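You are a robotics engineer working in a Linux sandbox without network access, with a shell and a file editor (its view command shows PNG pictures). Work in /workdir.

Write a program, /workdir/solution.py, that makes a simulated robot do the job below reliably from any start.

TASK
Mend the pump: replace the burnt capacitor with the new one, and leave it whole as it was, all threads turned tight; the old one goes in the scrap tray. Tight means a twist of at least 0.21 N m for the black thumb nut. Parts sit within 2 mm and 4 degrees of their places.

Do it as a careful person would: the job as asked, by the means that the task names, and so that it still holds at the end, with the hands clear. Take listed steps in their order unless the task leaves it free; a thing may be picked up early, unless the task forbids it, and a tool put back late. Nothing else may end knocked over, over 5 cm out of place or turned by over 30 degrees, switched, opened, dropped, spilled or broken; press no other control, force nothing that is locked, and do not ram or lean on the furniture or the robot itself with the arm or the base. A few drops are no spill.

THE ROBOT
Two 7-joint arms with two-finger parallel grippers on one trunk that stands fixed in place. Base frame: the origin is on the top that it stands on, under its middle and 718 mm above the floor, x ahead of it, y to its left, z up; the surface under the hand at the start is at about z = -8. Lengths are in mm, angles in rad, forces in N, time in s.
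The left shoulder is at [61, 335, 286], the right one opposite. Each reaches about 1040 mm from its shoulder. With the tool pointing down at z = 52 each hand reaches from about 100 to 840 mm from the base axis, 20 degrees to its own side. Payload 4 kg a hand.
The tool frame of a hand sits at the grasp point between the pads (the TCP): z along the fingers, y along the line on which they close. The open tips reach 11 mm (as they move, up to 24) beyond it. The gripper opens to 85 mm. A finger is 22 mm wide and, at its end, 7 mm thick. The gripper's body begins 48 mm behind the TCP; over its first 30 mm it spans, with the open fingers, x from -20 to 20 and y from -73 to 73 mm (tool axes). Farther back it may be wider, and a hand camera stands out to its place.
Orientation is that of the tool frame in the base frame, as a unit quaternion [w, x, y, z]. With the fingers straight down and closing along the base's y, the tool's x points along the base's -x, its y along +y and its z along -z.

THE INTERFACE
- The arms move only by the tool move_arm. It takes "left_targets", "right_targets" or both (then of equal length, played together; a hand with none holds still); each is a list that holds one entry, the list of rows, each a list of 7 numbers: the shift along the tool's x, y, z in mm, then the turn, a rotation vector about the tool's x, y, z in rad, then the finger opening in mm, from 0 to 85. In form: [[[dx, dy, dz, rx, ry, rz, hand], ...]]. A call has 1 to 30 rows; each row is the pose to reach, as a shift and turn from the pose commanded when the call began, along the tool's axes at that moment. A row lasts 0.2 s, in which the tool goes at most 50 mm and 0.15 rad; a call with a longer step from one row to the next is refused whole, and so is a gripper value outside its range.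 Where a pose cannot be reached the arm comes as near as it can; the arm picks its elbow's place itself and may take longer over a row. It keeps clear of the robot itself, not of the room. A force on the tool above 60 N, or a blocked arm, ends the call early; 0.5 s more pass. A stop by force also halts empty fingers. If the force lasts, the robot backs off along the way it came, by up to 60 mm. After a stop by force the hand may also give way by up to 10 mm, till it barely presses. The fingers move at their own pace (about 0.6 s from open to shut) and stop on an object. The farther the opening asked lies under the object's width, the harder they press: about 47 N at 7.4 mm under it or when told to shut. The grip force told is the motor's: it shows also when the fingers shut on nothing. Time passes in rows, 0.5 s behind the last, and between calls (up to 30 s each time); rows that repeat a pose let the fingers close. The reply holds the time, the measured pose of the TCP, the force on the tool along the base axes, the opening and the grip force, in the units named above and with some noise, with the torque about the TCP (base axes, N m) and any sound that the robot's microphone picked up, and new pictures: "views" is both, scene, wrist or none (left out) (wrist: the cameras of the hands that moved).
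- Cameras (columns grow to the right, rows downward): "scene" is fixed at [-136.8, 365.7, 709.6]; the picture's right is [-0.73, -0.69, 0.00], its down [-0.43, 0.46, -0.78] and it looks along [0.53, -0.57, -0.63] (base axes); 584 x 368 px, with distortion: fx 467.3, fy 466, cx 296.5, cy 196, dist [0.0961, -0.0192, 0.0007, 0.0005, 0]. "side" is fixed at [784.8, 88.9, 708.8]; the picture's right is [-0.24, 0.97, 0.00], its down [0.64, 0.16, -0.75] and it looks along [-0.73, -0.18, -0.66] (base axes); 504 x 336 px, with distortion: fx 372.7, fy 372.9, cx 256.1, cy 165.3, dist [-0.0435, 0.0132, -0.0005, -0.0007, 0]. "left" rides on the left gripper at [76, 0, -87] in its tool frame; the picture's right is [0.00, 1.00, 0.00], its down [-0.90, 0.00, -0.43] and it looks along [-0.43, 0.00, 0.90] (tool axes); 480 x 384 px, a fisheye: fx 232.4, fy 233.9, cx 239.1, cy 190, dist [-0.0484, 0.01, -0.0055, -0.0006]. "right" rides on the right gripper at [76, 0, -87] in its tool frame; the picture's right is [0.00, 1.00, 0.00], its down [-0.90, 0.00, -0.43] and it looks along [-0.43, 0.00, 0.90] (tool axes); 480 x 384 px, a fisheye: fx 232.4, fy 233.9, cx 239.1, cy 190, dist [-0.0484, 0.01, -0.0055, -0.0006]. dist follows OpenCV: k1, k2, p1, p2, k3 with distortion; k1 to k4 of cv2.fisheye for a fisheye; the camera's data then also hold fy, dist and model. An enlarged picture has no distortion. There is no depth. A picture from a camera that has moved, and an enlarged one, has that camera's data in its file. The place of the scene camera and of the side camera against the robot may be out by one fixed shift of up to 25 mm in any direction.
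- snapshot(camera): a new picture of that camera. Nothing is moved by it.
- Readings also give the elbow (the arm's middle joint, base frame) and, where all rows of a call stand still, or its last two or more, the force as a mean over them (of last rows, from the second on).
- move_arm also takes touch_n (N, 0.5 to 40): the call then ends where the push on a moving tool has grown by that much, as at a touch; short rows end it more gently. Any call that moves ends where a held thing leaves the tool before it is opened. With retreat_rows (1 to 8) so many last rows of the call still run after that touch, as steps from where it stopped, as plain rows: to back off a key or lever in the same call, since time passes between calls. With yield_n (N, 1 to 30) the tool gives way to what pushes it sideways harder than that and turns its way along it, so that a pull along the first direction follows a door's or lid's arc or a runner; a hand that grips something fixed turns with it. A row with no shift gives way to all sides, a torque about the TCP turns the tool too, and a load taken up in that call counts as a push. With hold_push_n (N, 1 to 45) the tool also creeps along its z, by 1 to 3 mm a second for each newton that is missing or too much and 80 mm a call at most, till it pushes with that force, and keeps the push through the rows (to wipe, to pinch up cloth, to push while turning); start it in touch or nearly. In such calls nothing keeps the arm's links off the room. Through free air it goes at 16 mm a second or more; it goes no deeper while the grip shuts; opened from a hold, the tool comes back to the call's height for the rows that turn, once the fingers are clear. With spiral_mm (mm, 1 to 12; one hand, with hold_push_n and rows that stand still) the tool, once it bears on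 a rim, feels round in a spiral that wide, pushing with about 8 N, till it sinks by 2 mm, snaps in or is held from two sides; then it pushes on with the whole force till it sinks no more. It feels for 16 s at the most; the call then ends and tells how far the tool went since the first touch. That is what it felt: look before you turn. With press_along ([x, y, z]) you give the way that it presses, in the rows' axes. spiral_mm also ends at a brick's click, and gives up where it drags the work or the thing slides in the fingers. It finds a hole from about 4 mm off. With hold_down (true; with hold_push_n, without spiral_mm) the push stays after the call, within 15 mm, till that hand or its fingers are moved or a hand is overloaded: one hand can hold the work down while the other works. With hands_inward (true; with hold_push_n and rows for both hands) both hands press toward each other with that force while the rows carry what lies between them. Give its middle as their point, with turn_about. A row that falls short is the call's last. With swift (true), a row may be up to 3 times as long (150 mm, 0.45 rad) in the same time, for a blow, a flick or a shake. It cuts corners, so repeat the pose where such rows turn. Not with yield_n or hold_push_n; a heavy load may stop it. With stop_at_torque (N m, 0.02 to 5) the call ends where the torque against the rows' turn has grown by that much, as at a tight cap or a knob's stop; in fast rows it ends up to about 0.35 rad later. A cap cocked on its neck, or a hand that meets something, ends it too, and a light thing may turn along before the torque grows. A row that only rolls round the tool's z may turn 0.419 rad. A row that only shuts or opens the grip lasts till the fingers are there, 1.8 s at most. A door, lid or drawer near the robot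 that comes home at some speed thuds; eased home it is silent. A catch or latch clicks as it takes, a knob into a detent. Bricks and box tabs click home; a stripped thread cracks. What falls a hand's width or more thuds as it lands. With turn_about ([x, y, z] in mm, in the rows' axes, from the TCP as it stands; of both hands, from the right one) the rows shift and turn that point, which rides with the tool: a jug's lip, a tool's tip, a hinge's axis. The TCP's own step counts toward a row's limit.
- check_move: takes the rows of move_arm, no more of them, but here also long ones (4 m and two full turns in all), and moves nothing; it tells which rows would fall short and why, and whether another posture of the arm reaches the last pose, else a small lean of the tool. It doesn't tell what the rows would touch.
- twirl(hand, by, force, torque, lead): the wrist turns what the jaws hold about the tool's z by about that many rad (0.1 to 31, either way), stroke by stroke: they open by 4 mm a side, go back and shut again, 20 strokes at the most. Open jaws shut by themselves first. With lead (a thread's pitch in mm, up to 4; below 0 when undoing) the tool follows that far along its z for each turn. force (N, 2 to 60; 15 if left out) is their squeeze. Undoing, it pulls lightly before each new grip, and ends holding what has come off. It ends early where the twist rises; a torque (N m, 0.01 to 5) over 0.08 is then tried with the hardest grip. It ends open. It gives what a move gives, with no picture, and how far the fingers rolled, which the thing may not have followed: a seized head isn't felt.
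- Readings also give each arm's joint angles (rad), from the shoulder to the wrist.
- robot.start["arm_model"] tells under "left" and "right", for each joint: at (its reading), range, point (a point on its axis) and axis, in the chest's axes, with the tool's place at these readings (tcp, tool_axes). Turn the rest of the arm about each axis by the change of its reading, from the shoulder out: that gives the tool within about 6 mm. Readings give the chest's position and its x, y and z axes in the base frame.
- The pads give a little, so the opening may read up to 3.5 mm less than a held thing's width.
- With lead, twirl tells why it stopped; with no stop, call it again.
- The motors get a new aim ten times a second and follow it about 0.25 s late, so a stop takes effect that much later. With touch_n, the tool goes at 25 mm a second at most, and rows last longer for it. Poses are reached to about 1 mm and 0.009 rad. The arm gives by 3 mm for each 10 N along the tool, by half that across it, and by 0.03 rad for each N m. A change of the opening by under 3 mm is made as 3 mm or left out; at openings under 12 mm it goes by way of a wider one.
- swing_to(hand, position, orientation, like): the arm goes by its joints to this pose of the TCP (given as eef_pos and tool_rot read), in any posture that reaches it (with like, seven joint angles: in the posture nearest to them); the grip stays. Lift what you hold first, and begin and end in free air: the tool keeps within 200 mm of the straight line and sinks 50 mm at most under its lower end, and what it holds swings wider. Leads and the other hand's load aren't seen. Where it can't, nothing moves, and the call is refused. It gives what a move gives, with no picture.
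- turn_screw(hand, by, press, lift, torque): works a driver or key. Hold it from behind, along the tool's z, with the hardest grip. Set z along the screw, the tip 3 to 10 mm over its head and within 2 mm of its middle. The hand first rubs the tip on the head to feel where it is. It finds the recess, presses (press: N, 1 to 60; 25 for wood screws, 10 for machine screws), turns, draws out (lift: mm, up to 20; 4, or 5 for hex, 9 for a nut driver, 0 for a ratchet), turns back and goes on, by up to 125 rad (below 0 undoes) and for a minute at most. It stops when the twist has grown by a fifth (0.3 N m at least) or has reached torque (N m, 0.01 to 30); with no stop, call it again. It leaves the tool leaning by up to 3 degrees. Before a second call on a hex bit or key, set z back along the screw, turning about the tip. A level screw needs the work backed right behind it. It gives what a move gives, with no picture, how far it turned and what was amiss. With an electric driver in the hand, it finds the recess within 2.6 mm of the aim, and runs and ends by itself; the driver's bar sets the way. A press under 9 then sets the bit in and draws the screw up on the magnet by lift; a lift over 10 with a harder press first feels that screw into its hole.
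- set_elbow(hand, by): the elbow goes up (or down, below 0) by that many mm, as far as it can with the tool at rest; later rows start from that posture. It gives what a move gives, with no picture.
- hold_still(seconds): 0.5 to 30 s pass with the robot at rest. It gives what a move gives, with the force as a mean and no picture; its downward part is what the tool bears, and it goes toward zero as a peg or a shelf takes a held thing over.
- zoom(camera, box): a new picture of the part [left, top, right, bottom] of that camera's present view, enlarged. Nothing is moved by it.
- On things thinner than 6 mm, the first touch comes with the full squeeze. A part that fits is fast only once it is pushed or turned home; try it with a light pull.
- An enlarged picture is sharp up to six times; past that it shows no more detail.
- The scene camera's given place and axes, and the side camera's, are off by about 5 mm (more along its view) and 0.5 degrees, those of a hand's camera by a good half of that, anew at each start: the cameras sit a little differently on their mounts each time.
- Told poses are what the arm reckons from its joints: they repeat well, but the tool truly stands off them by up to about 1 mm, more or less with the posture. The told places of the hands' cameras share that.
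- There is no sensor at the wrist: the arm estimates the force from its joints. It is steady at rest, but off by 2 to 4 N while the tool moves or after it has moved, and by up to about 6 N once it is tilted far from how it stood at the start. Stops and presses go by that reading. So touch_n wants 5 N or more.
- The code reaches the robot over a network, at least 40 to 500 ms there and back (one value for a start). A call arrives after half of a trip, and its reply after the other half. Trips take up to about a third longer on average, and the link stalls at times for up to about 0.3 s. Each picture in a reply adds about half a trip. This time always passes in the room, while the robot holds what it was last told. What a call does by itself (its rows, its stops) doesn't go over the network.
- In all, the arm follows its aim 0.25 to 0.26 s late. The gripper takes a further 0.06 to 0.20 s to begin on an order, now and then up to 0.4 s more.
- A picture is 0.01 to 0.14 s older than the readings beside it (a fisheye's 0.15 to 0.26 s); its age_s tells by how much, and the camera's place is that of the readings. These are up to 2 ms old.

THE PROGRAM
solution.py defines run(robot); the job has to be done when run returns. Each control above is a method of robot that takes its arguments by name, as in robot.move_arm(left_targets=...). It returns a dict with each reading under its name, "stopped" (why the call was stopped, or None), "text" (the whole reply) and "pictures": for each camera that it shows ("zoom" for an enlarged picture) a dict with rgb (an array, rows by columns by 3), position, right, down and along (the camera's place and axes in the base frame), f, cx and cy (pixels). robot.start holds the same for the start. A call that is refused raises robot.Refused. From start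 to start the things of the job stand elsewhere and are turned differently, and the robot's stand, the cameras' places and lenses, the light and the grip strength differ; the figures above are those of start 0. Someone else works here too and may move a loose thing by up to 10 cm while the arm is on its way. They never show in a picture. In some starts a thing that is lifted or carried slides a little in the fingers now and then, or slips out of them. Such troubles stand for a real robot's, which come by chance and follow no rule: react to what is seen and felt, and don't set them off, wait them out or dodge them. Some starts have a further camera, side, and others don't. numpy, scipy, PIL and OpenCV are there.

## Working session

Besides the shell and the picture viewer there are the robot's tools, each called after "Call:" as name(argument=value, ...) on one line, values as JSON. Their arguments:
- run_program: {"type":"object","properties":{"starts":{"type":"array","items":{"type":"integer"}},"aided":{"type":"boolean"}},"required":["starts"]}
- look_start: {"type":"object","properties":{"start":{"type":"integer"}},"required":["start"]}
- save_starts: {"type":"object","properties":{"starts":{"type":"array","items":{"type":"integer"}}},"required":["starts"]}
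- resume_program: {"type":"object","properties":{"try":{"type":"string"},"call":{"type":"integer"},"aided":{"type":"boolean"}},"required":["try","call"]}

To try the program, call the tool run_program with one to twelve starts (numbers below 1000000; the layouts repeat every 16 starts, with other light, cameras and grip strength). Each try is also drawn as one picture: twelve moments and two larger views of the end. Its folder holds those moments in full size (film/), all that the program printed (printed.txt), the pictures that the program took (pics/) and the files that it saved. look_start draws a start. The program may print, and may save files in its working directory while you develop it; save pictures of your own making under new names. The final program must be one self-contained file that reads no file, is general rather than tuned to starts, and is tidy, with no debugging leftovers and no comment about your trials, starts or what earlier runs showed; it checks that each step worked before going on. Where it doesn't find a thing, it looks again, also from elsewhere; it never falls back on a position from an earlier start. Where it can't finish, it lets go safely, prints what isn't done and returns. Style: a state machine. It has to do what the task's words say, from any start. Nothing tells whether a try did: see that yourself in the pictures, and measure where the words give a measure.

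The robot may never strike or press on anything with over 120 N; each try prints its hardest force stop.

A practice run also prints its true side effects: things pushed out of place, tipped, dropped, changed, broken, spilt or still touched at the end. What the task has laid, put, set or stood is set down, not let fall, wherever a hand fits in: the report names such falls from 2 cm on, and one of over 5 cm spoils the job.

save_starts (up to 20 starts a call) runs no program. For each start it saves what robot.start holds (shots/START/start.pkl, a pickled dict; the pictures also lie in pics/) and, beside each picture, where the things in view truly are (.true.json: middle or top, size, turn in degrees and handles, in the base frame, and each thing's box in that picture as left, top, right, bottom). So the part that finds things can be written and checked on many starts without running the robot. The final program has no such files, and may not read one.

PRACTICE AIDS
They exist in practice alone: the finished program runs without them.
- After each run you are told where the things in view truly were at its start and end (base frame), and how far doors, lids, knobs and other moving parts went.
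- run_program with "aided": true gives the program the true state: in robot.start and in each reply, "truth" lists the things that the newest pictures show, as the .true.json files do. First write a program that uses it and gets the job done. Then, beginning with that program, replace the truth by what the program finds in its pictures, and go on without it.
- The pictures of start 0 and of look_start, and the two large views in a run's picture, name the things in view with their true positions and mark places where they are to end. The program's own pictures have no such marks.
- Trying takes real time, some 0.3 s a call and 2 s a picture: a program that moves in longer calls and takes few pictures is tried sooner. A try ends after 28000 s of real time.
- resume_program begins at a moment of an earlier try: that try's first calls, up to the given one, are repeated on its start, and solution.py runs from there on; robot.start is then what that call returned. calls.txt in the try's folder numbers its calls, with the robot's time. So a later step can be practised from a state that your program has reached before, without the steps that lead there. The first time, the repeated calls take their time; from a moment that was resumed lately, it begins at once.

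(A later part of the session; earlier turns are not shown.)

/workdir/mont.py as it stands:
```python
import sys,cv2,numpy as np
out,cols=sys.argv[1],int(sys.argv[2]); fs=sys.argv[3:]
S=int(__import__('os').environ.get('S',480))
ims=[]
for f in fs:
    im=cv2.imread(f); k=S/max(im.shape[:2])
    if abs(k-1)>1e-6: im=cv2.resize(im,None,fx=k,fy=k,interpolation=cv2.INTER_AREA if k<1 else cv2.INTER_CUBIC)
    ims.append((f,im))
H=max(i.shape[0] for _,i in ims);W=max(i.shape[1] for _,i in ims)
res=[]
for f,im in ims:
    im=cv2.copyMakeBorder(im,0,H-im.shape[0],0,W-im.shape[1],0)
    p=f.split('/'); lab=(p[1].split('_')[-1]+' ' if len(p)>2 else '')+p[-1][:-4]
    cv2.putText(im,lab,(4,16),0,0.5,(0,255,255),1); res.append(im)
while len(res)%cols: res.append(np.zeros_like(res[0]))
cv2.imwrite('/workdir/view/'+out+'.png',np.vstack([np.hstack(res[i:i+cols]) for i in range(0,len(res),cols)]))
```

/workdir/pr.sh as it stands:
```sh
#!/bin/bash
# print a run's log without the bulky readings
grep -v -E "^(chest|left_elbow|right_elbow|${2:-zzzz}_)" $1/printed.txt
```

Call:
resume_program(try="runs/006_start13", call=42, aided=true)

```text
start 13: the program ran to its end; ended at 356 s after 35 calls; force stops 0; side effects: pump nut is still touched; picture: runs/007_start13/film.png
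truly, at the start (base frame, mm): blue water pump middle [234.0, 30.0, 95.0], turned -110.0 degrees; grey terminal cover middle [239.0, 42.0, 150.0], turned -110.0 degrees; new capacitor middle [207.0, 297.0, 13.0], turned 86.0 degrees; black thumb nut middle [231.0, 20.0, 190.0], turned -110.0 degrees; scrap tray top [288.0, -216.0, 3.0], turned -97.0 degrees; water pump leaflet middle [476.0, 34.0, 125.0], turned -84.0 degrees; scrap tray middle [288.0, -216.0, 12.0], turned -97.0 degrees
truly, at the end (base frame, mm): blue water pump middle [234.0, 30.0, 95.0], turned -110.0 degrees; grey terminal cover middle [191.0, -162.0, 30.0], turned -115.0 degrees; new capacitor middle [207.0, 297.0, 13.0], turned 86.0 degrees; black thumb nut middle [329.0, 330.0, 332.0], turned -108.0 degrees; burnt capacitor middle [293.0, -209.0, 32.0], turned -110.0 degrees; scrap tray top [288.0, -216.0, 3.0], turned -97.0 degrees; spares block middle [202.0, 224.0, 9.0], turned -97.0 degrees; water pump leaflet middle [476.0, 34.0, 125.0], turned -84.0 degrees
0.0, 0.82, 0.573, -0.002] F=[0.8, 0.6, 0.4] M=[-0.11, 0.04, 0.14] w=84.8 ff=0.1 stop=None
   [zoom real 0.8 sim 0.0]
   [move_arm real 1.7 sim 2.0]
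-- 28 right t=345.2 p=[235.1, 28.8, 210.8] q=[-0.003, 0.82, 0.573, 0.003] F=[0.4, 0.6, 2.7] M=[-0.06, 0.26, 0.1] w=84.8 ff=0.0 stop=None
   [zoom real 0.8 sim 0.0]
   [move_arm real 1.8 sim 2.2]
-- 30 right t=347.4 p=[235.5, 30.5, 259.9] q=[0.002, 0.818, 0.576, -0.002] F=[0.9, 0.7, 0.4] M=[-0.16, 0.01, -0.02] w=84.8 ff=0.0 stop=None
   [move_arm real 2.7 sim 2.5]
-- 31 right t=349.9 p=[207.0, 272.5, 260.2] q=[-0.001, 0.82, 0.572, 0.0] F=[-0.8, 0.1, 0.2] M=[-0.09, -0.15, -0.04] w=84.8 ff=0.1 stop=None
   [move_arm real 2.4 sim 2.1]
-- 32 right t=352.0 p=[207.1, 271.7, 79.6] q=[-0.001, 0.82, 0.572, 0.0] F=[0.6, 1.1, 0.5] M=[0.0, 0.21, -0.06] w=84.8 ff=0.1 stop=None
   [zoom real 0.8 sim 0.0]
   [zoom real 1.1 sim 0.0]
   [move_arm real 2.4 sim 3.4]
-- 35 right t=355.4 p=[206.8, 271.9, 260.7] q=[0.001, 0.818, 0.576, 0.003] F=[1.3, -0.4, 0.4] M=[-0.05, 0.2, -0.03] w=84.8 ff=0.1 stop=None
{'name': 'blue water pump', 'centre': [234.0, 30.0, 95.0], 'size': [223.0, 108.0, 192.0], 'yaw': -110.0, 'tilt': 0, 'foot_top_z': [-1.0, 191.0]}
{'name': 'grey terminal cover', 'centre': [191.0, -162.0, 30.0], 'size': [95.0, 56.0, 63.0], 'yaw': -115.0, 'tilt': 0, 'foot_top_z': [-1.0, 62.0]}
{'name': 'new capacitor', 'centre': [207.0, 297.0, 13.0], 'size': [30.0, 30.0, 59.0], 'yaw': 86.0, 'tilt': 90, 'foot_top_z': [-2.0, 29.0]}
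{'name': 'black thumb nut', 'centre': [329.0, 330.0, 332.0], 'size': [30.0, 28.0, 17.0], 'yaw': -108.0, 'tilt': 1, 'foot_top_z': [323.0, 341.0]}
{'name': 'burnt capacitor', 'centre': [293.0, -209.0, 32.0], 'size': [30.0, 30.0, 59.0], 'yaw': -110.0, 'tilt': 0, 'foot_top_z': [3.0, 62.0]}
{'name': 'water pump leaflet', 'centre': [476.0, 34.0, 125.0], 'size': [397.0, 182.0, 251.0], 'yaw': -84.0, 'tilt': 0, 'foot_top_z': [0.0, 250.0]}
{'name': 'spares block', 'centre': [202.0, 224.0, 9.0], 'size': [69.0, 69.0, 21.0], 'yaw': -97.0, 'tilt': 0, 'foot_top_z': [-1.0, 19.0]}
{'name': 'scrap tray', 'centre': [288.0, -216.0, 12.0], 'size': [92.0, 86.0, 27.0], 'yaw': -97.0, 'tilt': 0, 'foot_top_z': [-1.0, 26.0]}
{'name': 'work cloth', 'centre': [608.0, 267.0, -1.0], 'corners': [[888.0, -61.0, -1.0], [805.0, 671.0, 0.0], [288.0, 635.0, 0.0], [419.0, -171.0, -1.0]], 'top_z': 1.0, 'own_corners': [[288.0, 635.0, 0.0], [419.0, -171.0, -1.0], [888.0, -61.0, -1.0], [805.0, 671.0, 0.0]], 'lies_open': 1.0}
Mon Jan  4 03:52:12 2027
```

```bash
cd /workdir; d=$(ls -d runs/* | tail -1); echo $d; ./pr.sh $d left | cut -c1-250 | head -150; python3 mont.py a 3 $d/c?.png
```

```text
runs/007_start13
['stopped', 'text', 'clock', 'left_eef_pos', 'left_tool_rot', 'left_wrist_force', 'left_moment', 'left_grip_width', 'left_finger_force', 'left_joint angles', 'left_elbow', 'right_eef_pos', 'right_tool_rot', 'right_wrist_force', 'right_moment', 'right
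   [snapshot real 1.2 sim 0.0]
   [move_arm real 3.7 sim 4.4]
-- 2 right t=301.6 p=[245.6, 58.4, 229.1] q=[0.0, 0.818, 0.575, 0.002] F=[0.7, -0.3, 0.7] M=[0.21, 0.16, -0.16] w=85.2 ff=0.0 stop=None
   [move_arm real 3.7 sim 3.8]
-- 3 move_arm {} 
 clock: 305.4
right_eef_pos: [245.7, 58.2, 229.9]
right_tool_rot: [-0.001, 0.831, -0.557, 0.0]
right_wrist_force: [1.0, 1.9, 0.0]
right_moment: [-0.3, 0.05, 0.08]
right_grip_width: 85.2
right_finger_force: 0.2
right_joint angles: [-1.246, -0.773, -1.669, 1.646, -0.777, 1.447, -1.522]
right joints allow a turn about the tool's z of: [0.0, -5.236]
   [move_arm real 3.1 sim 3.1]
-- 4 move_arm {} 
 clock: 308.5
right_eef_pos: [245.6, 57.8, 229.7]
right_tool_rot: [0.0, 0.818, 0.575, 0.0]
right_wrist_force: [0.9, -0.4, 1.1]
right_moment: [0.05, 0.25, 0.02]
right_grip_width: 85.2
right_finger_force: 0.0
right_joint angles: [-1.541, -0.45, -2.372, 1.655, -0.333, 1.173, 0.475]
right joints allow a turn about the tool's z of: [2.793, -2.793]
   [move_arm real 1.6 sim 1.7]
-- 5 right t=310.2 p=[244.8, 58.3, 171.7] q=[0.0, 0.82, 0.573, 0.0] F=[0.0, 0.5, 0.6] M=[0.0, 0.23, 0.43] w=50.5 ff=0.0 stop=None
   [move_arm real 2.3 sim 2.0]
-- 6 move_arm {} 
 clock: 312.2
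right_eef_pos: [244.9, 58.4, 172.1]
right_tool_rot: [0.0, 0.82, 0.573, 0.001]
right_wrist_force: [-0.1, 0.6, 1.0]
right_mean force: [-0.07, 0.59, 0.81]
right_moment: [-0.03, 0.22, 0.45]
right_grip_width: 29.5
right_finger_force: 43.5
right_joint angles: [-1.555, -0.529, -2.386, 1.756, -0.415, 1.025, 0.543]
right joints allow a turn about the tool's z of: [2.269, -2.793]
   [zoom real 1.0 sim 0.0]
   [move_arm real 1.9 sim 2.0]
-- 8 right t=314.2 p=[244.9, 58.3, 172.1] q=[0.0, 0.82, 0.573, 0.001] F=[0.5, 1.7, -4.8] M=[0.02, 0.19, 0.43] w=29.5 ff=44.4 stop=None
   [move_arm real 1.6 sim 1.3]
-- 9 right t=315.5 p=[244.8, 58.3, 172.1] q=[0.0, 0.82, 0.573, 0.001] F=[1.0, 2.6, -13.9] M=[0.06, 0.16, 0.44] w=29.5 ff=44.1 stop=None
   [move_arm real 1.6 sim 1.4]
-- 10 right t=316.9 p=[244.7, 58.1, 173.8] q=[0.0, 0.82, 0.573, 0.001] F=[1.2, 1.6, -16.5] M=[0.12, 0.22, 0.24] w=29.5 ff=43.6 stop=None
   [move_arm real 2.4 sim 2.0]
-- 11 right t=318.9 p=[244.6, 58.2, 181.5] q=[0.0, 0.82, 0.573, 0.001] F=[1.5, 0.3, 3.8] M=[-0.28, 0.1, 0.16] w=29.5 ff=43.7 stop=None
   [move_arm real 2.4 sim 2.2]
-- 12 right t=321.1 p=[244.4, 58.4, 184.5] q=[0.0, 0.82, 0.573, 0.001] F=[1.0, 0.0, 2.0] M=[-0.15, 0.1, 0.24] w=29.5 ff=43.7 stop=None
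   [move_arm real 1.6 sim 1.3]
-- 13 right t=322.4 p=[244.7, 58.8, 187.0] q=[0.0, 0.82, 0.573, 0.001] F=[1.5, 0.8, 1.4] M=[-0.22, 0.32, 0.07] w=29.5 ff=43.9 stop=None
   [move_arm real 1.6 sim 1.3]
-- 14 right t=323.7 p=[244.5, 58.5, 190.1] q=[0.0, 0.82, 0.573, 0.001] F=[0.7, 0.5, 0.7] M=[-0.03, 0.1, 0.06] w=29.5 ff=43.2 stop=None
   [move_arm real 1.6 sim 1.4]
-- 15 right t=325.1 p=[244.6, 58.4, 191.8] q=[0.0, 0.82, 0.573, 0.001] F=[0.3, 0.1, 1.1] M=[-0.01, -0.03, -0.03] w=29.5 ff=44.4 stop=None
   [move_arm real 2.0 sim 1.5]
-- 16 right t=326.6 p=[245.2, 58.4, 232.6] q=[0.0, 0.819, 0.573, 0.001] F=[1.6, 0.1, -0.6] M=[0.08, 0.32, -0.02] w=29.5 ff=43.7 stop=None
   [zoom real 0.9 sim 0.0]
   [move_arm real 1.9 sim 2.0]
-- 18 right t=328.6 p=[245.2, 57.9, 259.4] q=[0.0, 0.82, 0.573, 0.001] F=[0.9, 1.1, -0.2] M=[-0.11, 0.12, -0.03] w=29.5 ff=43.9 stop=None
   [move_arm real 3.3 sim 2.5]
-- 19 right t=331.1 p=[299.1, -190.2, 260.0] q=[0.0, 0.819, 0.574, -0.004] F=[1.5, 0.2, 0.5] M=[-0.12, 0.26, -0.06] w=29.5 ff=43.0 stop=None
   [move_arm real 3.1 sim 2.1]
-- 20 right t=333.2 p=[293.1, -208.9, 70.2] q=[0.0, 0.819, 0.574, 0.001] F=[1.0, 0.6, 2.1] M=[-0.11, 0.04, 0.05] w=29.5 ff=43.9 stop=None
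   [move_arm real 2.5 sim 2.0]
-- 21 right t=335.2 p=[293.4, -209.6, 60.7] q=[0.0, 0.819, 0.574, 0.001] F=[0.8, 1.7, 2.7] M=[-0.28, 0.08, -0.05] w=29.5 ff=43.3 stop=stopped in row 5 (right hand): the force on the tool changed by as much as was asked; the commanded pose now lies on
   [move_arm real 1.7 sim 1.6]
-- 22 right t=336.8 p=[293.4, -209.4, 60.7] q=[0.0, 0.819, 0.574, 0.001] F=[0.9, 2.1, 2.1] M=[-0.27, 0.09, -0.05] w=50.0 ff=0.1 stop=None
   [move_arm real 1.8 sim 1.5]
-- 23 right t=338.3 p=[292.8, -209.6, 161.0] q=[-0.001, 0.819, 0.574, 0.003] F=[0.5, 0.8, -0.4] M=[0.07, 0.0, 0.01] w=50.0 ff=0.1 stop=None
   [zoom real 0.8 sim 0.0]
   [move_arm real 2.0 sim 2.4]
-- 25 right t=340.7 p=[292.6, -209.7, 259.6] q=[0.002, 0.82, 0.573, -0.001] F=[0.3, 0.7, 0.8] M=[-0.3, 0.14, -0.1] w=84.8 ff=0.0 stop=None
   [move_arm real 2.6 sim 2.5]
-- 26 right t=343.2 p=[244.5, 59.0, 230.1] q=[0.0, 0.82, 0.573, -0.002] F=[0.8, 0.6, 0.4] M=[-0.11, 0.04, 0.14] w=84.8 ff=0.1 stop=None
   [zoom real 0.8 sim 0.0]
   [move_arm real 1.7 sim 2.0]
-- 28 right t=345.2 p=[235.1, 28.8, 210.8] q=[-0.003, 0.82, 0.573, 0.003] F=[0.4, 0.6, 2.7] M=[-0.06, 0.26, 0.1] w=84.8 ff=0.0 stop=None
   [zoom real 0.8 sim 0.0]
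   [move_arm real 1.8 sim 2.2]
-- 30 right t=347.4 p=[235.5, 30.5, 259.9] q=[0.002, 0.818, 0.576, -0.002] F=[0.9, 0.7, 0.4] M=[-0.16, 0.01, -0.02] w=84.8 ff=0.0 stop=None
   [move_arm real 2.7 sim 2.5]
-- 31 right t=349.9 p=[207.0, 272.5, 260.2] q=[-0.001, 0.82, 0.572, 0.0] F=[-0.8, 0.1, 0.2] M=[-0.09, -0.15, -0.04] w=84.8 ff=0.1 stop=None
   [move_arm real 2.4 sim 2.1]
-- 32 right t=352.0 p=[207.1, 271.7, 79.6] q=[-0.001, 0.82, 0.572, 0.0] F=[0.6, 1.1, 0.5] M=[0.0, 0.21, -0.06] w=84.8 ff=0.1 stop=None
   [zoom real 0.8 sim 0.0]
   [zoom real 1.1 sim 0.0]
   [move_arm real 2.4 sim 3.4]
-- 35 right t=355.4 p=[206.8, 271.9, 260.7] q=[0.001, 0.818, 0.576, 0.003] F=[1.3, -0.4, 0.4] M=[-0.05, 0.2, -0.03] w=84.8 ff=0.1 stop=None
{'name': 'blue water pump', 'centre': [234.0, 30.0, 95.0], 'size': [223.0, 108.0, 192.0], 'yaw': -110.0, 'tilt': 0, 'foot_top_z': [-1.0, 191.0]}
{'name': 'grey terminal cover', 'centre': [191.0, -162.0, 30.0], 'size': [95.0, 56.0, 63.0], 'yaw': -115.0, 'tilt': 0, 'foot_top_z': [-1.0, 62.0]}
{'name': 'new capacitor', 'centre': [207.0, 297.0, 13.0], 'size': [30.0, 30.0, 59.0], 'yaw': 86.0, 'tilt': 90, 'foot_top_z': [-2.0, 29.0]}
{'name': 'black thumb nut', 'centre': [329.0, 330.0, 332.0], 'size': [30.0, 28.0, 17.0], 'yaw': -108.0, 'tilt': 1, 'foot_top_z': [323.0, 341.0]}
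{'name': 'burnt capacitor', 'centre': [293.0, -209.0, 32.0], 'size': [30.0, 30.0, 59.0], 'yaw': -110.0, 'tilt': 0, 'foot_top_z': [3.0, 62.0]}
{'name': 'water pump leaflet', 'centre': [476.0, 34.0, 125.0], 'size': [397.0, 182.0, 251.0], 'yaw': -84.0, 'tilt': 0, 'foot_top_z': [0.0, 250.0]}
{'name': 'spares block', 'centre': [202.0, 224.0, 9.0], 'size': [69.0, 69.0, 21.0], 'yaw': -97.0, 'tilt': 0, 'foot_top_z': [-1.0, 19.0]}
{'name': 'scrap tray', 'centre': [288.0, -216.0, 12.0], 'size': [92.0, 86.0, 27.0], 'yaw': -97.0, 'tilt': 0, 'foot_top_z': [-1.0, 26.0]}
{'name': 'work cloth', 'centre': [608.0, 267.0, -1.0], 'corners': [[888.0, -61.0, -1.0], [805.0, 671.0, 0.0], [288.0, 635.0, 0.0], [419.0, -171.0, -1.0]], 'top_z': 1.0, 'own_corners': [[288.0, 635.0, 0.0], [419.0, -171.0, -1.0], [888.0, -61.0, -1.0],
Mon Jan  4 03:52:12 2027
```

View /workdir/view/a.png

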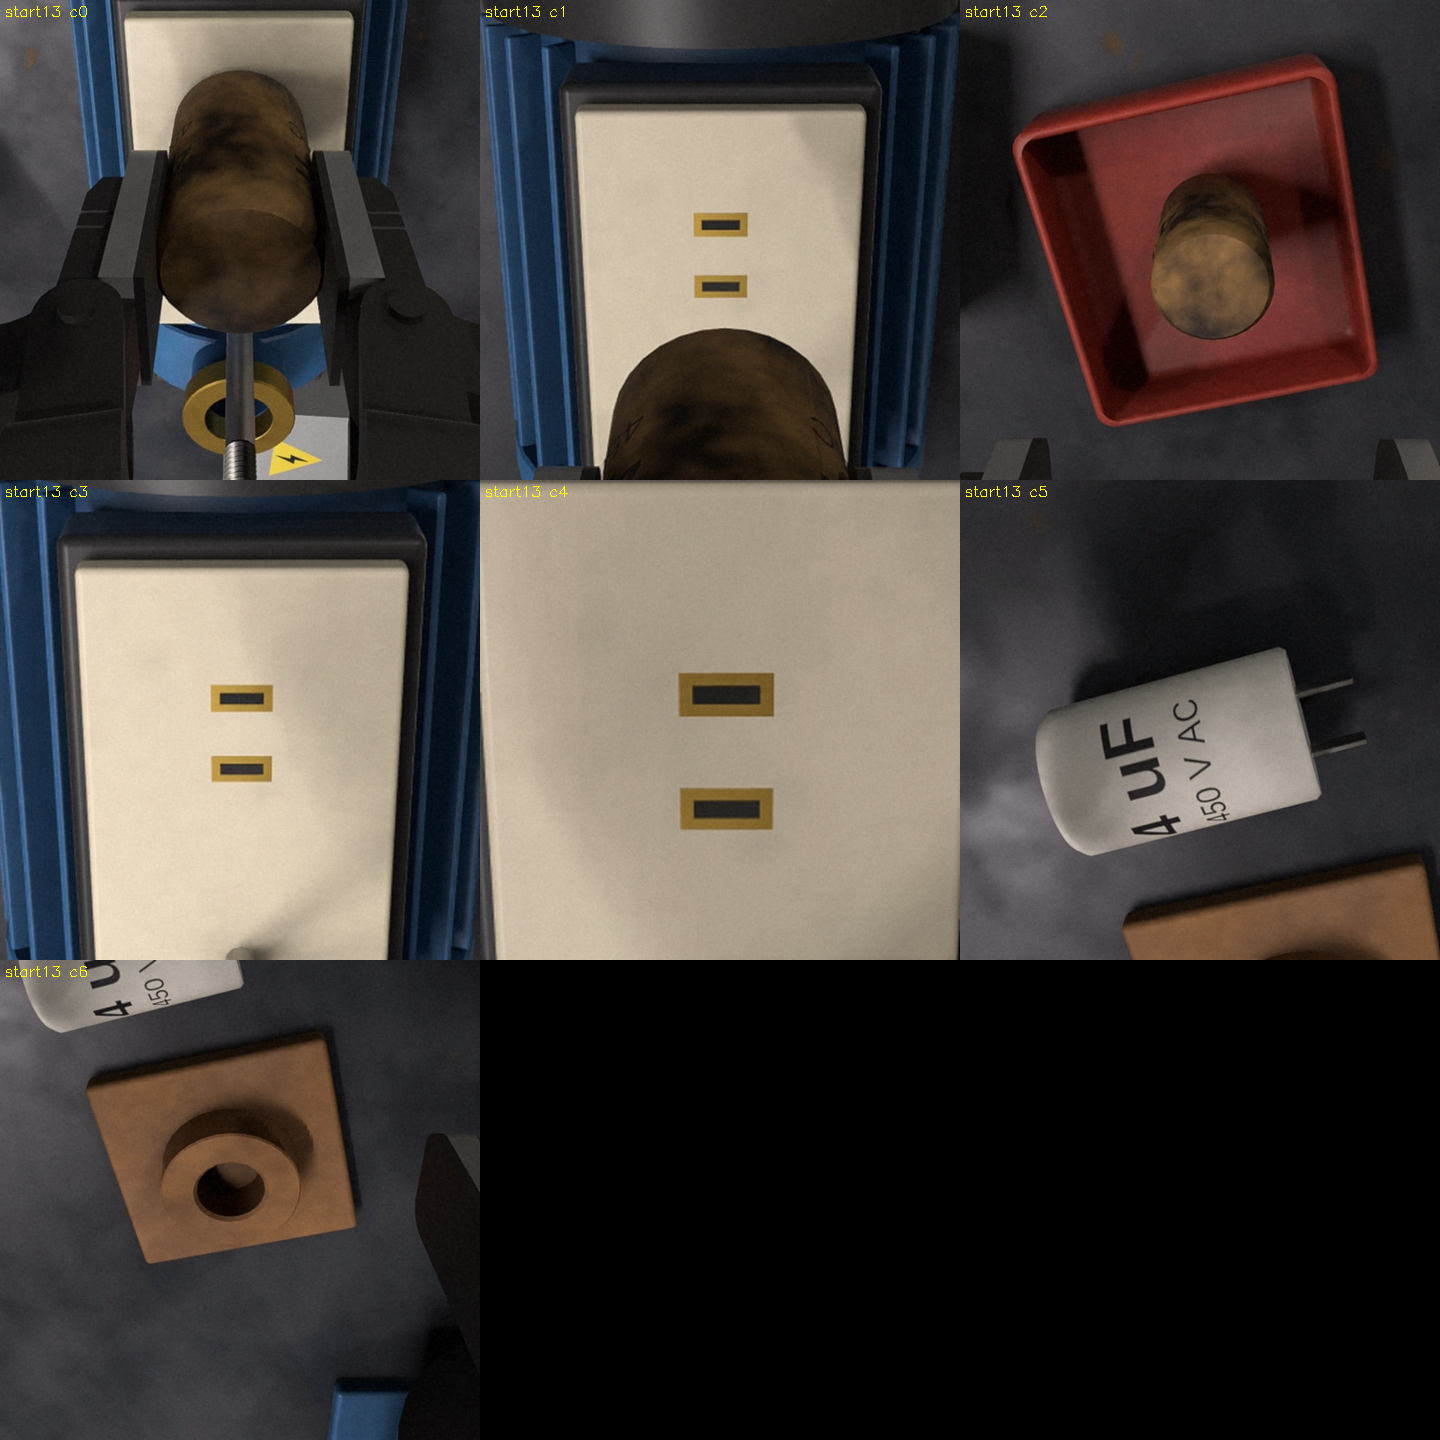

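View /workdir/runs/006_start13/film.png

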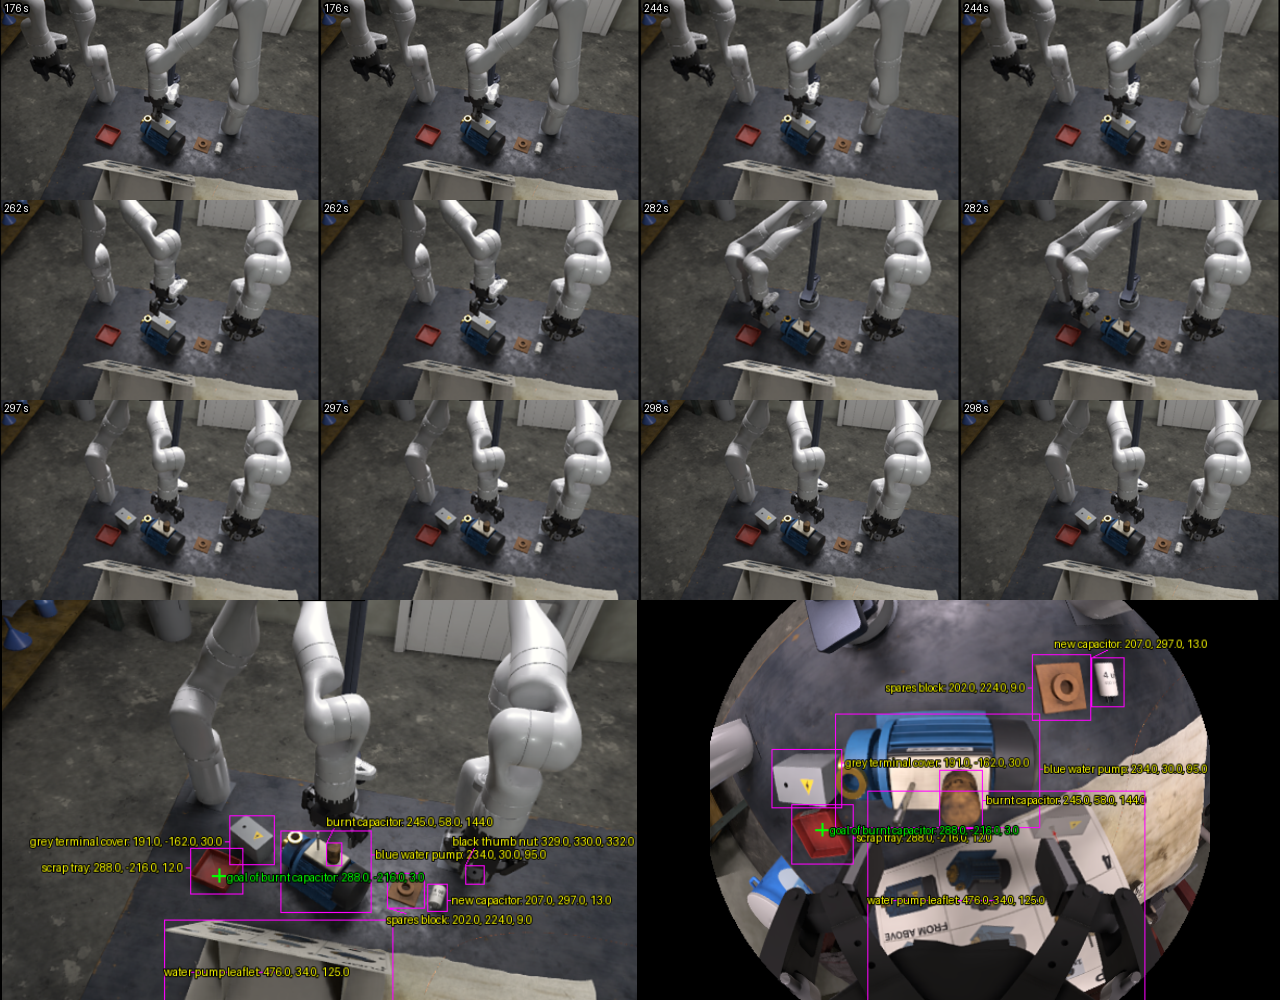

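```bash
cd /workdir; cat > t.py <<'EOF'
exec(open('lib0.py').read())
def proj(pic,P):
    P=np.atleast_2d(P).astype(float)
    R=np.array([pic['right'],pic['down'],pic['along']]); 
    K=np.array([[pic['f'],0,pic['cx']],[0,pic['fy'],pic['cy']],[0,0,1]])
    return cv2.projectPoints((P-pic['position'])@R.T,np.zeros(3),np.zeros(3),K,pic['dist'])[0][:,0]
ims=[]
for s,c in [(3,'scene'),(2,'scene'),(12,'scene'),(0,'side'),(24,'scene'),(40,'side')]:
    d=pickle.load(open(f'shots/{s}/start.pkl','rb')); pic=d['pictures'][c]
    k=1.5
    im=cv2.resize(np.clip(255*(pic['rgb'][:,:,::-1]/255.)**0.6,0,255).astype(np.uint8),None,fx=k,fy=k,interpolation=cv2.INTER_CUBIC)
    def poly(P,col):
        u=(proj(pic,P)+0.5)*k-0.5
        cv2.polylines(im,[np.int32(u*16)],False,col,1,cv2.LINE_AA,4)
    poly([[0,0,z] for z in range(0,600,50)],(0,255,0))
    a=np.linspace(0,2*np.pi,30)
    for z,r in [(0,45),(40,45),(300,18)]:
        poly(np.column_stack([r*np.cos(a),r*np.sin(a),z+0*a]),(0,0,255))
    poly([[65,25,95],[65,-25,95],[-85,-25,95],[-85,25,95],[65,25,95]],(255,255,0))
    for y in(-330,330):
        poly(np.column_stack([60+46*np.cos(a),y+46*np.sin(a),0*a]),(0,0,255))
    im=cv2.copyMakeBorder(im,0,552-im.shape[0],0,876-im.shape[1],0)
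    ims.append(im)
cv2.imwrite('view/a.png',np.vstack([np.hstack(ims[i*2:i*2+2]) for i in range(3)]))
EOF
python3 t.py
```

```text
(no output)
```

View /workdir/view/a.png

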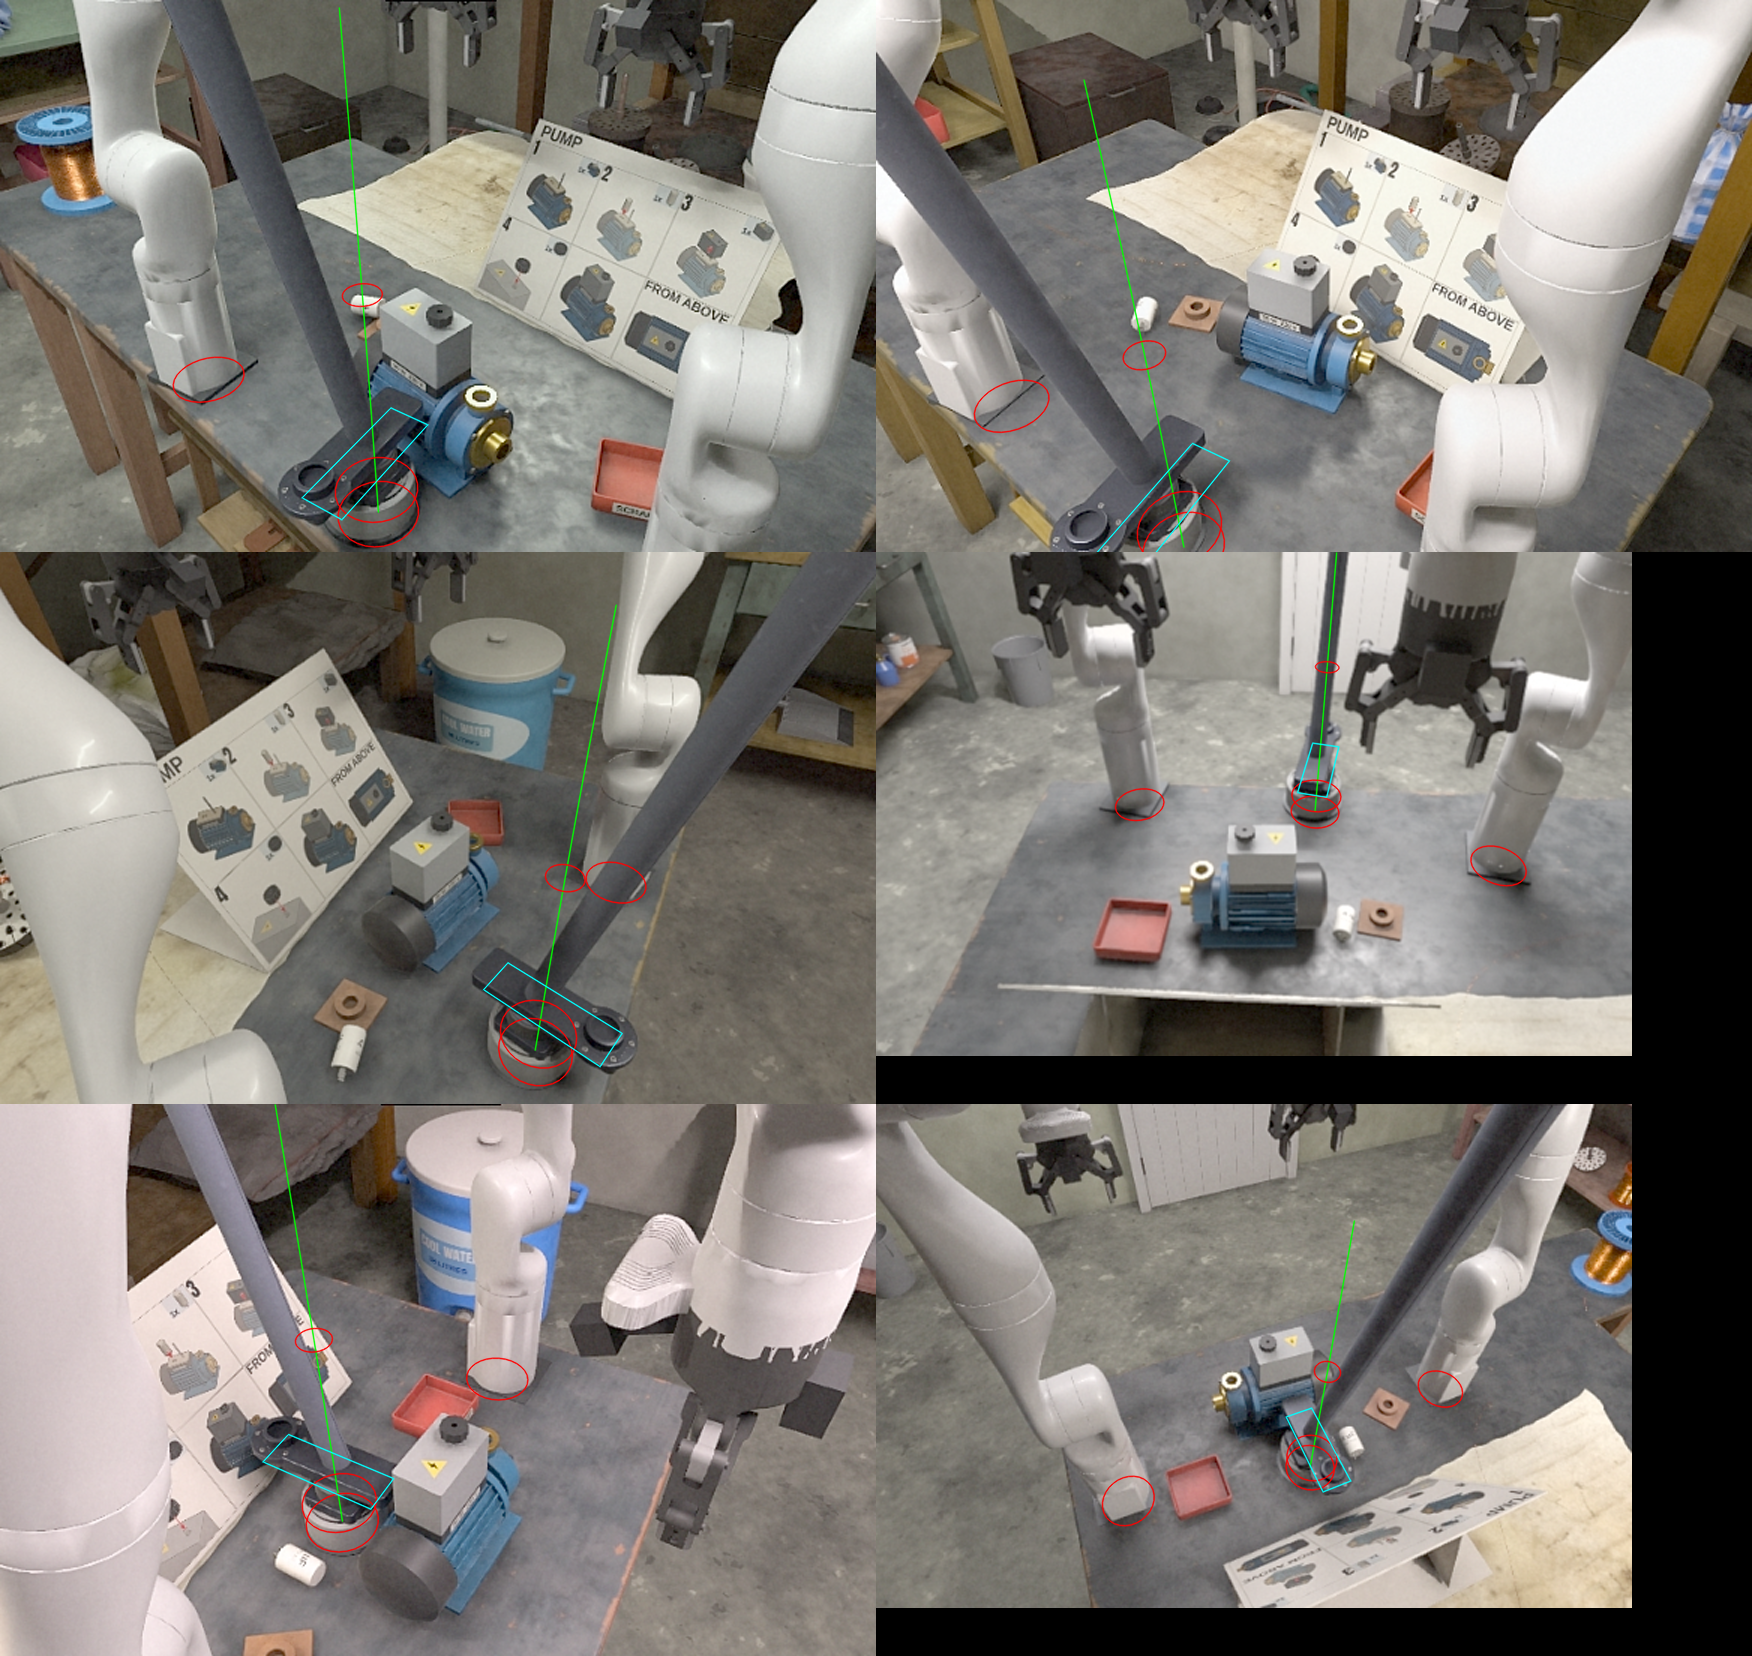

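```bash
mkdir -p /workdir/src; cd /workdir/src; cat > 10_geom.py <<'EOF'
import math

import cv2
import numpy as np
from scipy import ndimage
from scipy.optimize import least_squares
from scipy.spatial.transform import Rotation

HANDS = ("left", "right")
X, Y, Z = np.eye(3)


class Trouble(Exception):
    """A step did not work out; the state machine decides what comes next."""


# ---------------------------------------------------------------- geometry

def unit(v):
    v = np.asarray(v, float)
    return v / (np.linalg.norm(v, axis=-1, keepdims=True) + 1e-12)


def turn(vector):
    return Rotation.from_rotvec(vector).as_matrix()


def turn_vector(matrix):
    return Rotation.from_matrix(matrix).as_rotvec()


def wrap(angle, period=2 * math.pi):
    return (angle + period / 2) % period - period / 2


def heading(angle):
    return np.array([math.cos(angle), math.sin(angle), 0.0])


def bearing(v):
    return math.atan2(v[1], v[0])


def pose(position=(0, 0, 0), axes=np.eye(3)):
    T = np.eye(4)
    T[:3, :3], T[:3, 3] = axes, position
    return T


def shift(x=0.0, y=0.0, z=0.0):
    return pose((x, y, z))


def spin(vector):
    return pose(axes=turn(vector))


def frame(position, z, x):
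    """The pose with this z axis whose x axis is as near to x as can be."""
    z = unit(z)
    y = unit(np.cross(z, x))
    return pose(position, np.column_stack([np.cross(y, z), y, z]))


def upright(position, yaw):
    return frame(position, Z, heading(yaw))


def downward(position, yaw):
    """A tool pose with the fingers down and the camera on the side that yaw names."""
    return frame(position, -Z, heading(yaw))


def inverse(T):
    return pose(-T[:3, :3].T @ T[:3, 3], T[:3, :3].T)


def apply(T, points):
    return np.asarray(points, float) @ T[:3, :3].T + T[:3, 3]


def nudged(T, step):
    """T moved by a shift and a rotation vector along its own axes."""
    return T @ pose(step[:3], turn(step[3:6]))


def gap(A, B):
    """The distance and the angle between two poses."""
    return np.linalg.norm(A[:3, 3] - B[:3, 3]), np.linalg.norm(turn_vector(A[:3, :3].T @ B[:3, :3]))


def line(A, B, step=40.0, angle=0.13):
    """The poses after A on the straight way to B."""
    D = inverse(A) @ B
    whole = np.r_[D[:3, 3], turn_vector(D[:3, :3])]
    n = max(1, math.ceil(np.linalg.norm(whole[:3]) / step), math.ceil(np.linalg.norm(whole[3:]) / angle))
    return [nudged(A, whole * i / n) for i in range(1, n + 1)]


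class Solid:
    """A box (three half sizes) or a cylinder along z (radius, half length)."""

    def __init__(self, T, *half):
        self.to_own, self.half = inverse(T), np.array(half, float)

    def distance(self, points):
        p = np.abs(apply(self.to_own, points))
        if len(self.half) == 2:
            p = np.stack([np.hypot(p[..., 0], p[..., 1]), p[..., 2]], -1)
        p = p - self.half
        return np.linalg.norm(np.maximum(p, 0), axis=-1) + np.minimum(p.max(-1), 0)


def rod(a, b, radius):
    a, b = np.array(a, float), np.array(b, float)
    return Solid(frame((a + b) / 2, b - a, [0.6, 0.7, 0.1]), radius, np.linalg.norm(b - a) / 2)

EOF
cat > 20_arm.py <<'EOF'

# ---------------------------------------------------------------- the robot's own shape

MAST = [rod((0, 0, -20), (0, 0, 85), 48), Solid(shift(-15, 0, 92), 88, 34, 16),
        rod((0, 0, 90), (-270, 0, 1100), 22)]


def finger_reach(opening):
    """How far the finger tips stand out beyond the TCP."""
    return 24.0 - 13.0 * (opening / 85.0) ** 2.4


def hand_balls(opening):
    """The hand as balls (x, y, z, radius) in the tool frame."""
    y, tip = opening / 2, finger_reach(opening)
    balls = []
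    for side in (-1, 1):
        balls += [(x, side * (y + 3.5), tip - z, 4.5) for x in (-7, 0, 7) for z in (4.5, 12, 20)]
        balls += [(x, side * (y + 7), tip - 31, 8) for x in (-5, 5)]
        balls += [(x, side * (y + 15), tip - 46, 13) for x in (-5, 5)]
        balls += [(0, side * (31 + 0.55 * y), -58, 19), (0, side * 44, -78, 20), (0, side * 20, -68, 21)]
        balls += [(62, side * 26, -158, 24)]
    balls += [(0, 0, z, 44) for z in (-112, -150)] + [(0, 0, z, 47) for z in (-195, -240, -300)]
    balls += [(84, 0, -102, 25), (60, 0, -158, 27), (-56, 0, -100, 24)]
    return np.array(balls, float)


class Chain:
    """Forward and inverse kinematics of one arm, for many postures at a time."""

    def __init__(self, model, chest):
        self.at, self.range = np.array(model["at"]), np.array(model["range"])
        self.point, self.axis = apply(chest, model["point"]), unit(model["axis"]) @ chest[:3, :3].T
        tool = np.array(model["tool_axes"])
        self.tool = chest @ frame(model["tcp"], tool[2], tool[0])
        self.cross = np.cross(np.eye(3), self.axis[:, None, :])
        self.shoulder = np.r_[self.point[0, :2], self.point[1, 2]]

    def forward(self, q):
        """The tool poses, and each joint's point and axis."""
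        d = (np.atleast_2d(q) - self.at)[..., None, None]
        steps = np.eye(3) + np.sin(d) * self.cross + (1 - np.cos(d)) * (self.cross @ self.cross)
        T = np.tile(np.eye(4), (len(d), 1, 1))
        points, axes = np.zeros((2, len(d), 7, 3))
        for i in range(7):
            points[:, i] = T[:, :3, :3] @ self.point[i] + T[:, :3, 3]
            axes[:, i] = T[:, :3, :3] @ self.axis[i]
            T[:, :3, :3] = T[:, :3, :3] @ steps[:, i]
            T[:, :3, 3] = points[:, i] - T[:, :3, :3] @ self.point[i]
        return T @ self.tool, points, axes

    def solve(self, targets, seed=None):
        """Elbow-up postures for the tool poses, and the room (rad) left to the nearest joint's end."""
        targets = np.array(targets).reshape(-1, 4, 4)
        q = self.first_guess(targets) if seed is None else np.zeros((len(targets), 7)) + seed
        free = [0, 1, 3, 4, 5, 6]
        for _ in range(14):
            T, points, axes = self.forward(q)
            miss = np.c_[(targets[:, :3, 3] - T[:, :3, 3]) / 300,
                         turn_vector(targets[:, :3, :3] @ T[:, :3, :3].transpose(0, 2, 1))]
            J = np.concatenate([np.cross(axes, T[:, None, :3, 3] - points) / 300, axes], -1)[:, free]
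            dq = np.linalg.solve(J @ J.transpose(0, 2, 1) + 1e-4 * np.eye(6), J @ miss[..., None])[..., 0]
            q[:, free] += dq / np.maximum(1, np.abs(dq).max(1, keepdims=True) / 0.6)
            if np.abs(miss).max() < 1e-4:
                break
        if seed is None:
            q = wrap(q)
        room = np.minimum(q - self.range[:, 0], self.range[:, 1] - q)
        room[:, 3] = np.minimum(room[:, 3] * 2, q[:, 3] - 0.25)
        room[:, 5] = np.minimum(room[:, 5], q[:, 5] - 0.1)
        return q, np.where(np.abs(miss).max(1) < 2e-3, room.min(1), -1.0)

    def first_guess(self, targets):
        links = np.linalg.norm([self.point[3] - self.point[1], self.point[5] - self.point[3]], axis=1)
        wrist = targets[:, :3, 3] - np.linalg.norm(self.tool[:3, 3] - self.point[5]) * targets[:, :3, 2] - self.shoulder
        reach = np.linalg.norm(wrist, axis=1)
        q = np.zeros((len(targets), 7))
        q[:, 0] = np.arctan2(wrist[:, 1], wrist[:, 0]) * self.axis[0, 2]
        q[:, 3] = np.arccos(np.clip((reach ** 2 - links @ links) / (2 * links.prod()), -0.95, 0.99))
        q[:, 1] = np.arccos(wrist[:, 2] / reach) - np.arctan2(links[1] * np.sin(q[:, 3]),
                                                              links[0] + links[1] * np.cos(q[:, 3]))
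        for joint, moved, wanted in ((4, 5, None), (5, 6, targets[:, :3, 2]), (6, None, targets[:, :3, 0])):
            T, points, axes = self.forward(q)
            about = axes[:, joint]
            if joint == 4:
                now, wanted = axes[:, 5], np.cross(T[:, :3, 2], targets[:, :3, 2])
            else:
                now = T[:, :3, 2 if joint == 5 else 0]
            q[:, joint] = np.arctan2((np.cross(now, wanted) * about).sum(1), (now * wanted).sum(1))
        return q

    def balls(self, q, opening, load=()):
        """The hand, what it holds and the arm as balls in the base frame, and how many belong to the hand."""
        T, p, _ = self.forward(q)
        own = np.vstack([hand_balls(opening), np.reshape(load, (-1, 4))])
        hand = own[:, :3] @ T[:, :3, :3].transpose(0, 2, 1) + T[:, None, :3, 3]
        links = [(5, 3, t, 47) for t in np.linspace(0, 1, 6)] + [(3, 1, t, 50) for t in np.linspace(0, 1, 8)]
        arm = np.stack([p[:, a] + (p[:, b] - p[:, a]) * t for a, b, t, _ in links], 1)
        column = np.tile(self.shoulder - np.outer(np.arange(1, 6) * 55.0, Z), (len(T), 1, 1))
        return (np.concatenate([hand, arm, column], 1),
                np.r_[own[:, 3], [link[3] for link in links], [52] * 5], len(own))

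EOF
cd ..; cat > t.py <<'EOF'
import pickle,time
exec(open('src/10_geom.py').read()); exec(open('src/20_arm.py').read())
np.set_printoptions(precision=3,suppress=True,linewidth=200)
d=pickle.load(open('shots/13/start.pkl','rb'))
for h in HANDS:
    c=Chain(d['arm_model'][h],pose(d['chest position'],np.array(d['chest axes']).T))
    print(c.forward(d[h+'_joint angles'])[0][0], d[h+'_eef_pos'])
    Ts=[downward([231,20,204],math.radians(y))@spin([0,t,0]) for y in range(0,360,60) for t in (0,0.6)]
    t=time.time(); q,room=c.solve(Ts); print(time.time()-t); print(np.c_[q,room]); print(np.abs(wrap(c.first_guess(np.array(Ts))-q)).max())
EOF
python3 t.py
```

```text
[[ -1.     -0.001  -0.    324.103]
 [ -0.001   1.      0.    191.521]
 [  0.      0.     -1.    440.423]
 [  0.      0.      0.      1.   ]] [324.0, 191.5, 440.7]
0.0019845962524414062
[[ 1.063  0.234  0.     1.954  0.     0.954 -1.063  0.854]
 [ 1.579  0.242  0.     2.171  0.796  0.911 -2.14   0.719]
 [ 1.063  0.234  0.     1.954  0.     0.954 -2.11   0.854]
 [ 1.389  0.54   0.     1.669  0.379  1.424 -2.587  0.467]
 [ 1.063  0.234  0.     1.954  0.     0.954  3.126 -0.072]
 [ 1.058  0.659  0.     1.443 -0.006  1.64   3.133 -0.078]
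 [ 1.063  0.234  0.     1.953  0.     0.954  2.079  0.854]
 [ 0.728  0.531  0.     1.686 -0.39   1.41   2.573  0.481]
 [ 1.063  0.234  0.     1.953  0.     0.954  1.032  0.854]
 [ 0.546  0.229  0.     2.192 -0.813  0.89   2.129  0.677]
 [ 1.063  0.234  0.     1.953  0.     0.954 -0.015  0.854]
 [ 1.078 -0.036  0.     2.51   0.249  0.07  -0.273 -0.03 ]]
0.06632993068914228
[[ -1.      0.001   0.001 363.799]
 [  0.001   1.      0.001 -98.503]
 [ -0.001   0.001  -1.    413.652]
 [  0.      0.      0.      1.   ]] [363.3, -98.4, 413.4]
0.0015950202941894531
[[ 1.113  0.308  0.     1.847  0.     0.987 -1.113  0.887]
 [ 1.578  0.318  0.     2.054  0.775  0.939 -2.103  0.839]
 [ 1.113  0.308  0.     1.847  0.     0.987 -0.066  0.887]
 [ 1.167  0.049  0.     2.423  0.749  0.099 -0.845 -0.001]
 [ 1.113  0.308  0.     1.848  0.     0.986  0.981  0.886]
 [ 0.652  0.273  0.     2.127 -0.838  0.853  2.046  0.753]
 [ 1.113  0.308  0.     1.848  0.     0.986  2.029  0.886]
 [ 0.789  0.585  0.     1.585 -0.416  1.433  2.509  0.546]
 [ 1.113  0.308  0.     1.847  0.     0.986  3.076 -0.022]
 [ 1.092  0.734  0.     1.293 -0.026  1.713  3.101 -0.046]
 [ 1.113  0.308  0.     1.847  0.     0.987 -2.16   0.887]
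 [ 1.403  0.618  0.     1.522  0.37   1.492 -2.572  0.482]]
0.02827464896310783
```

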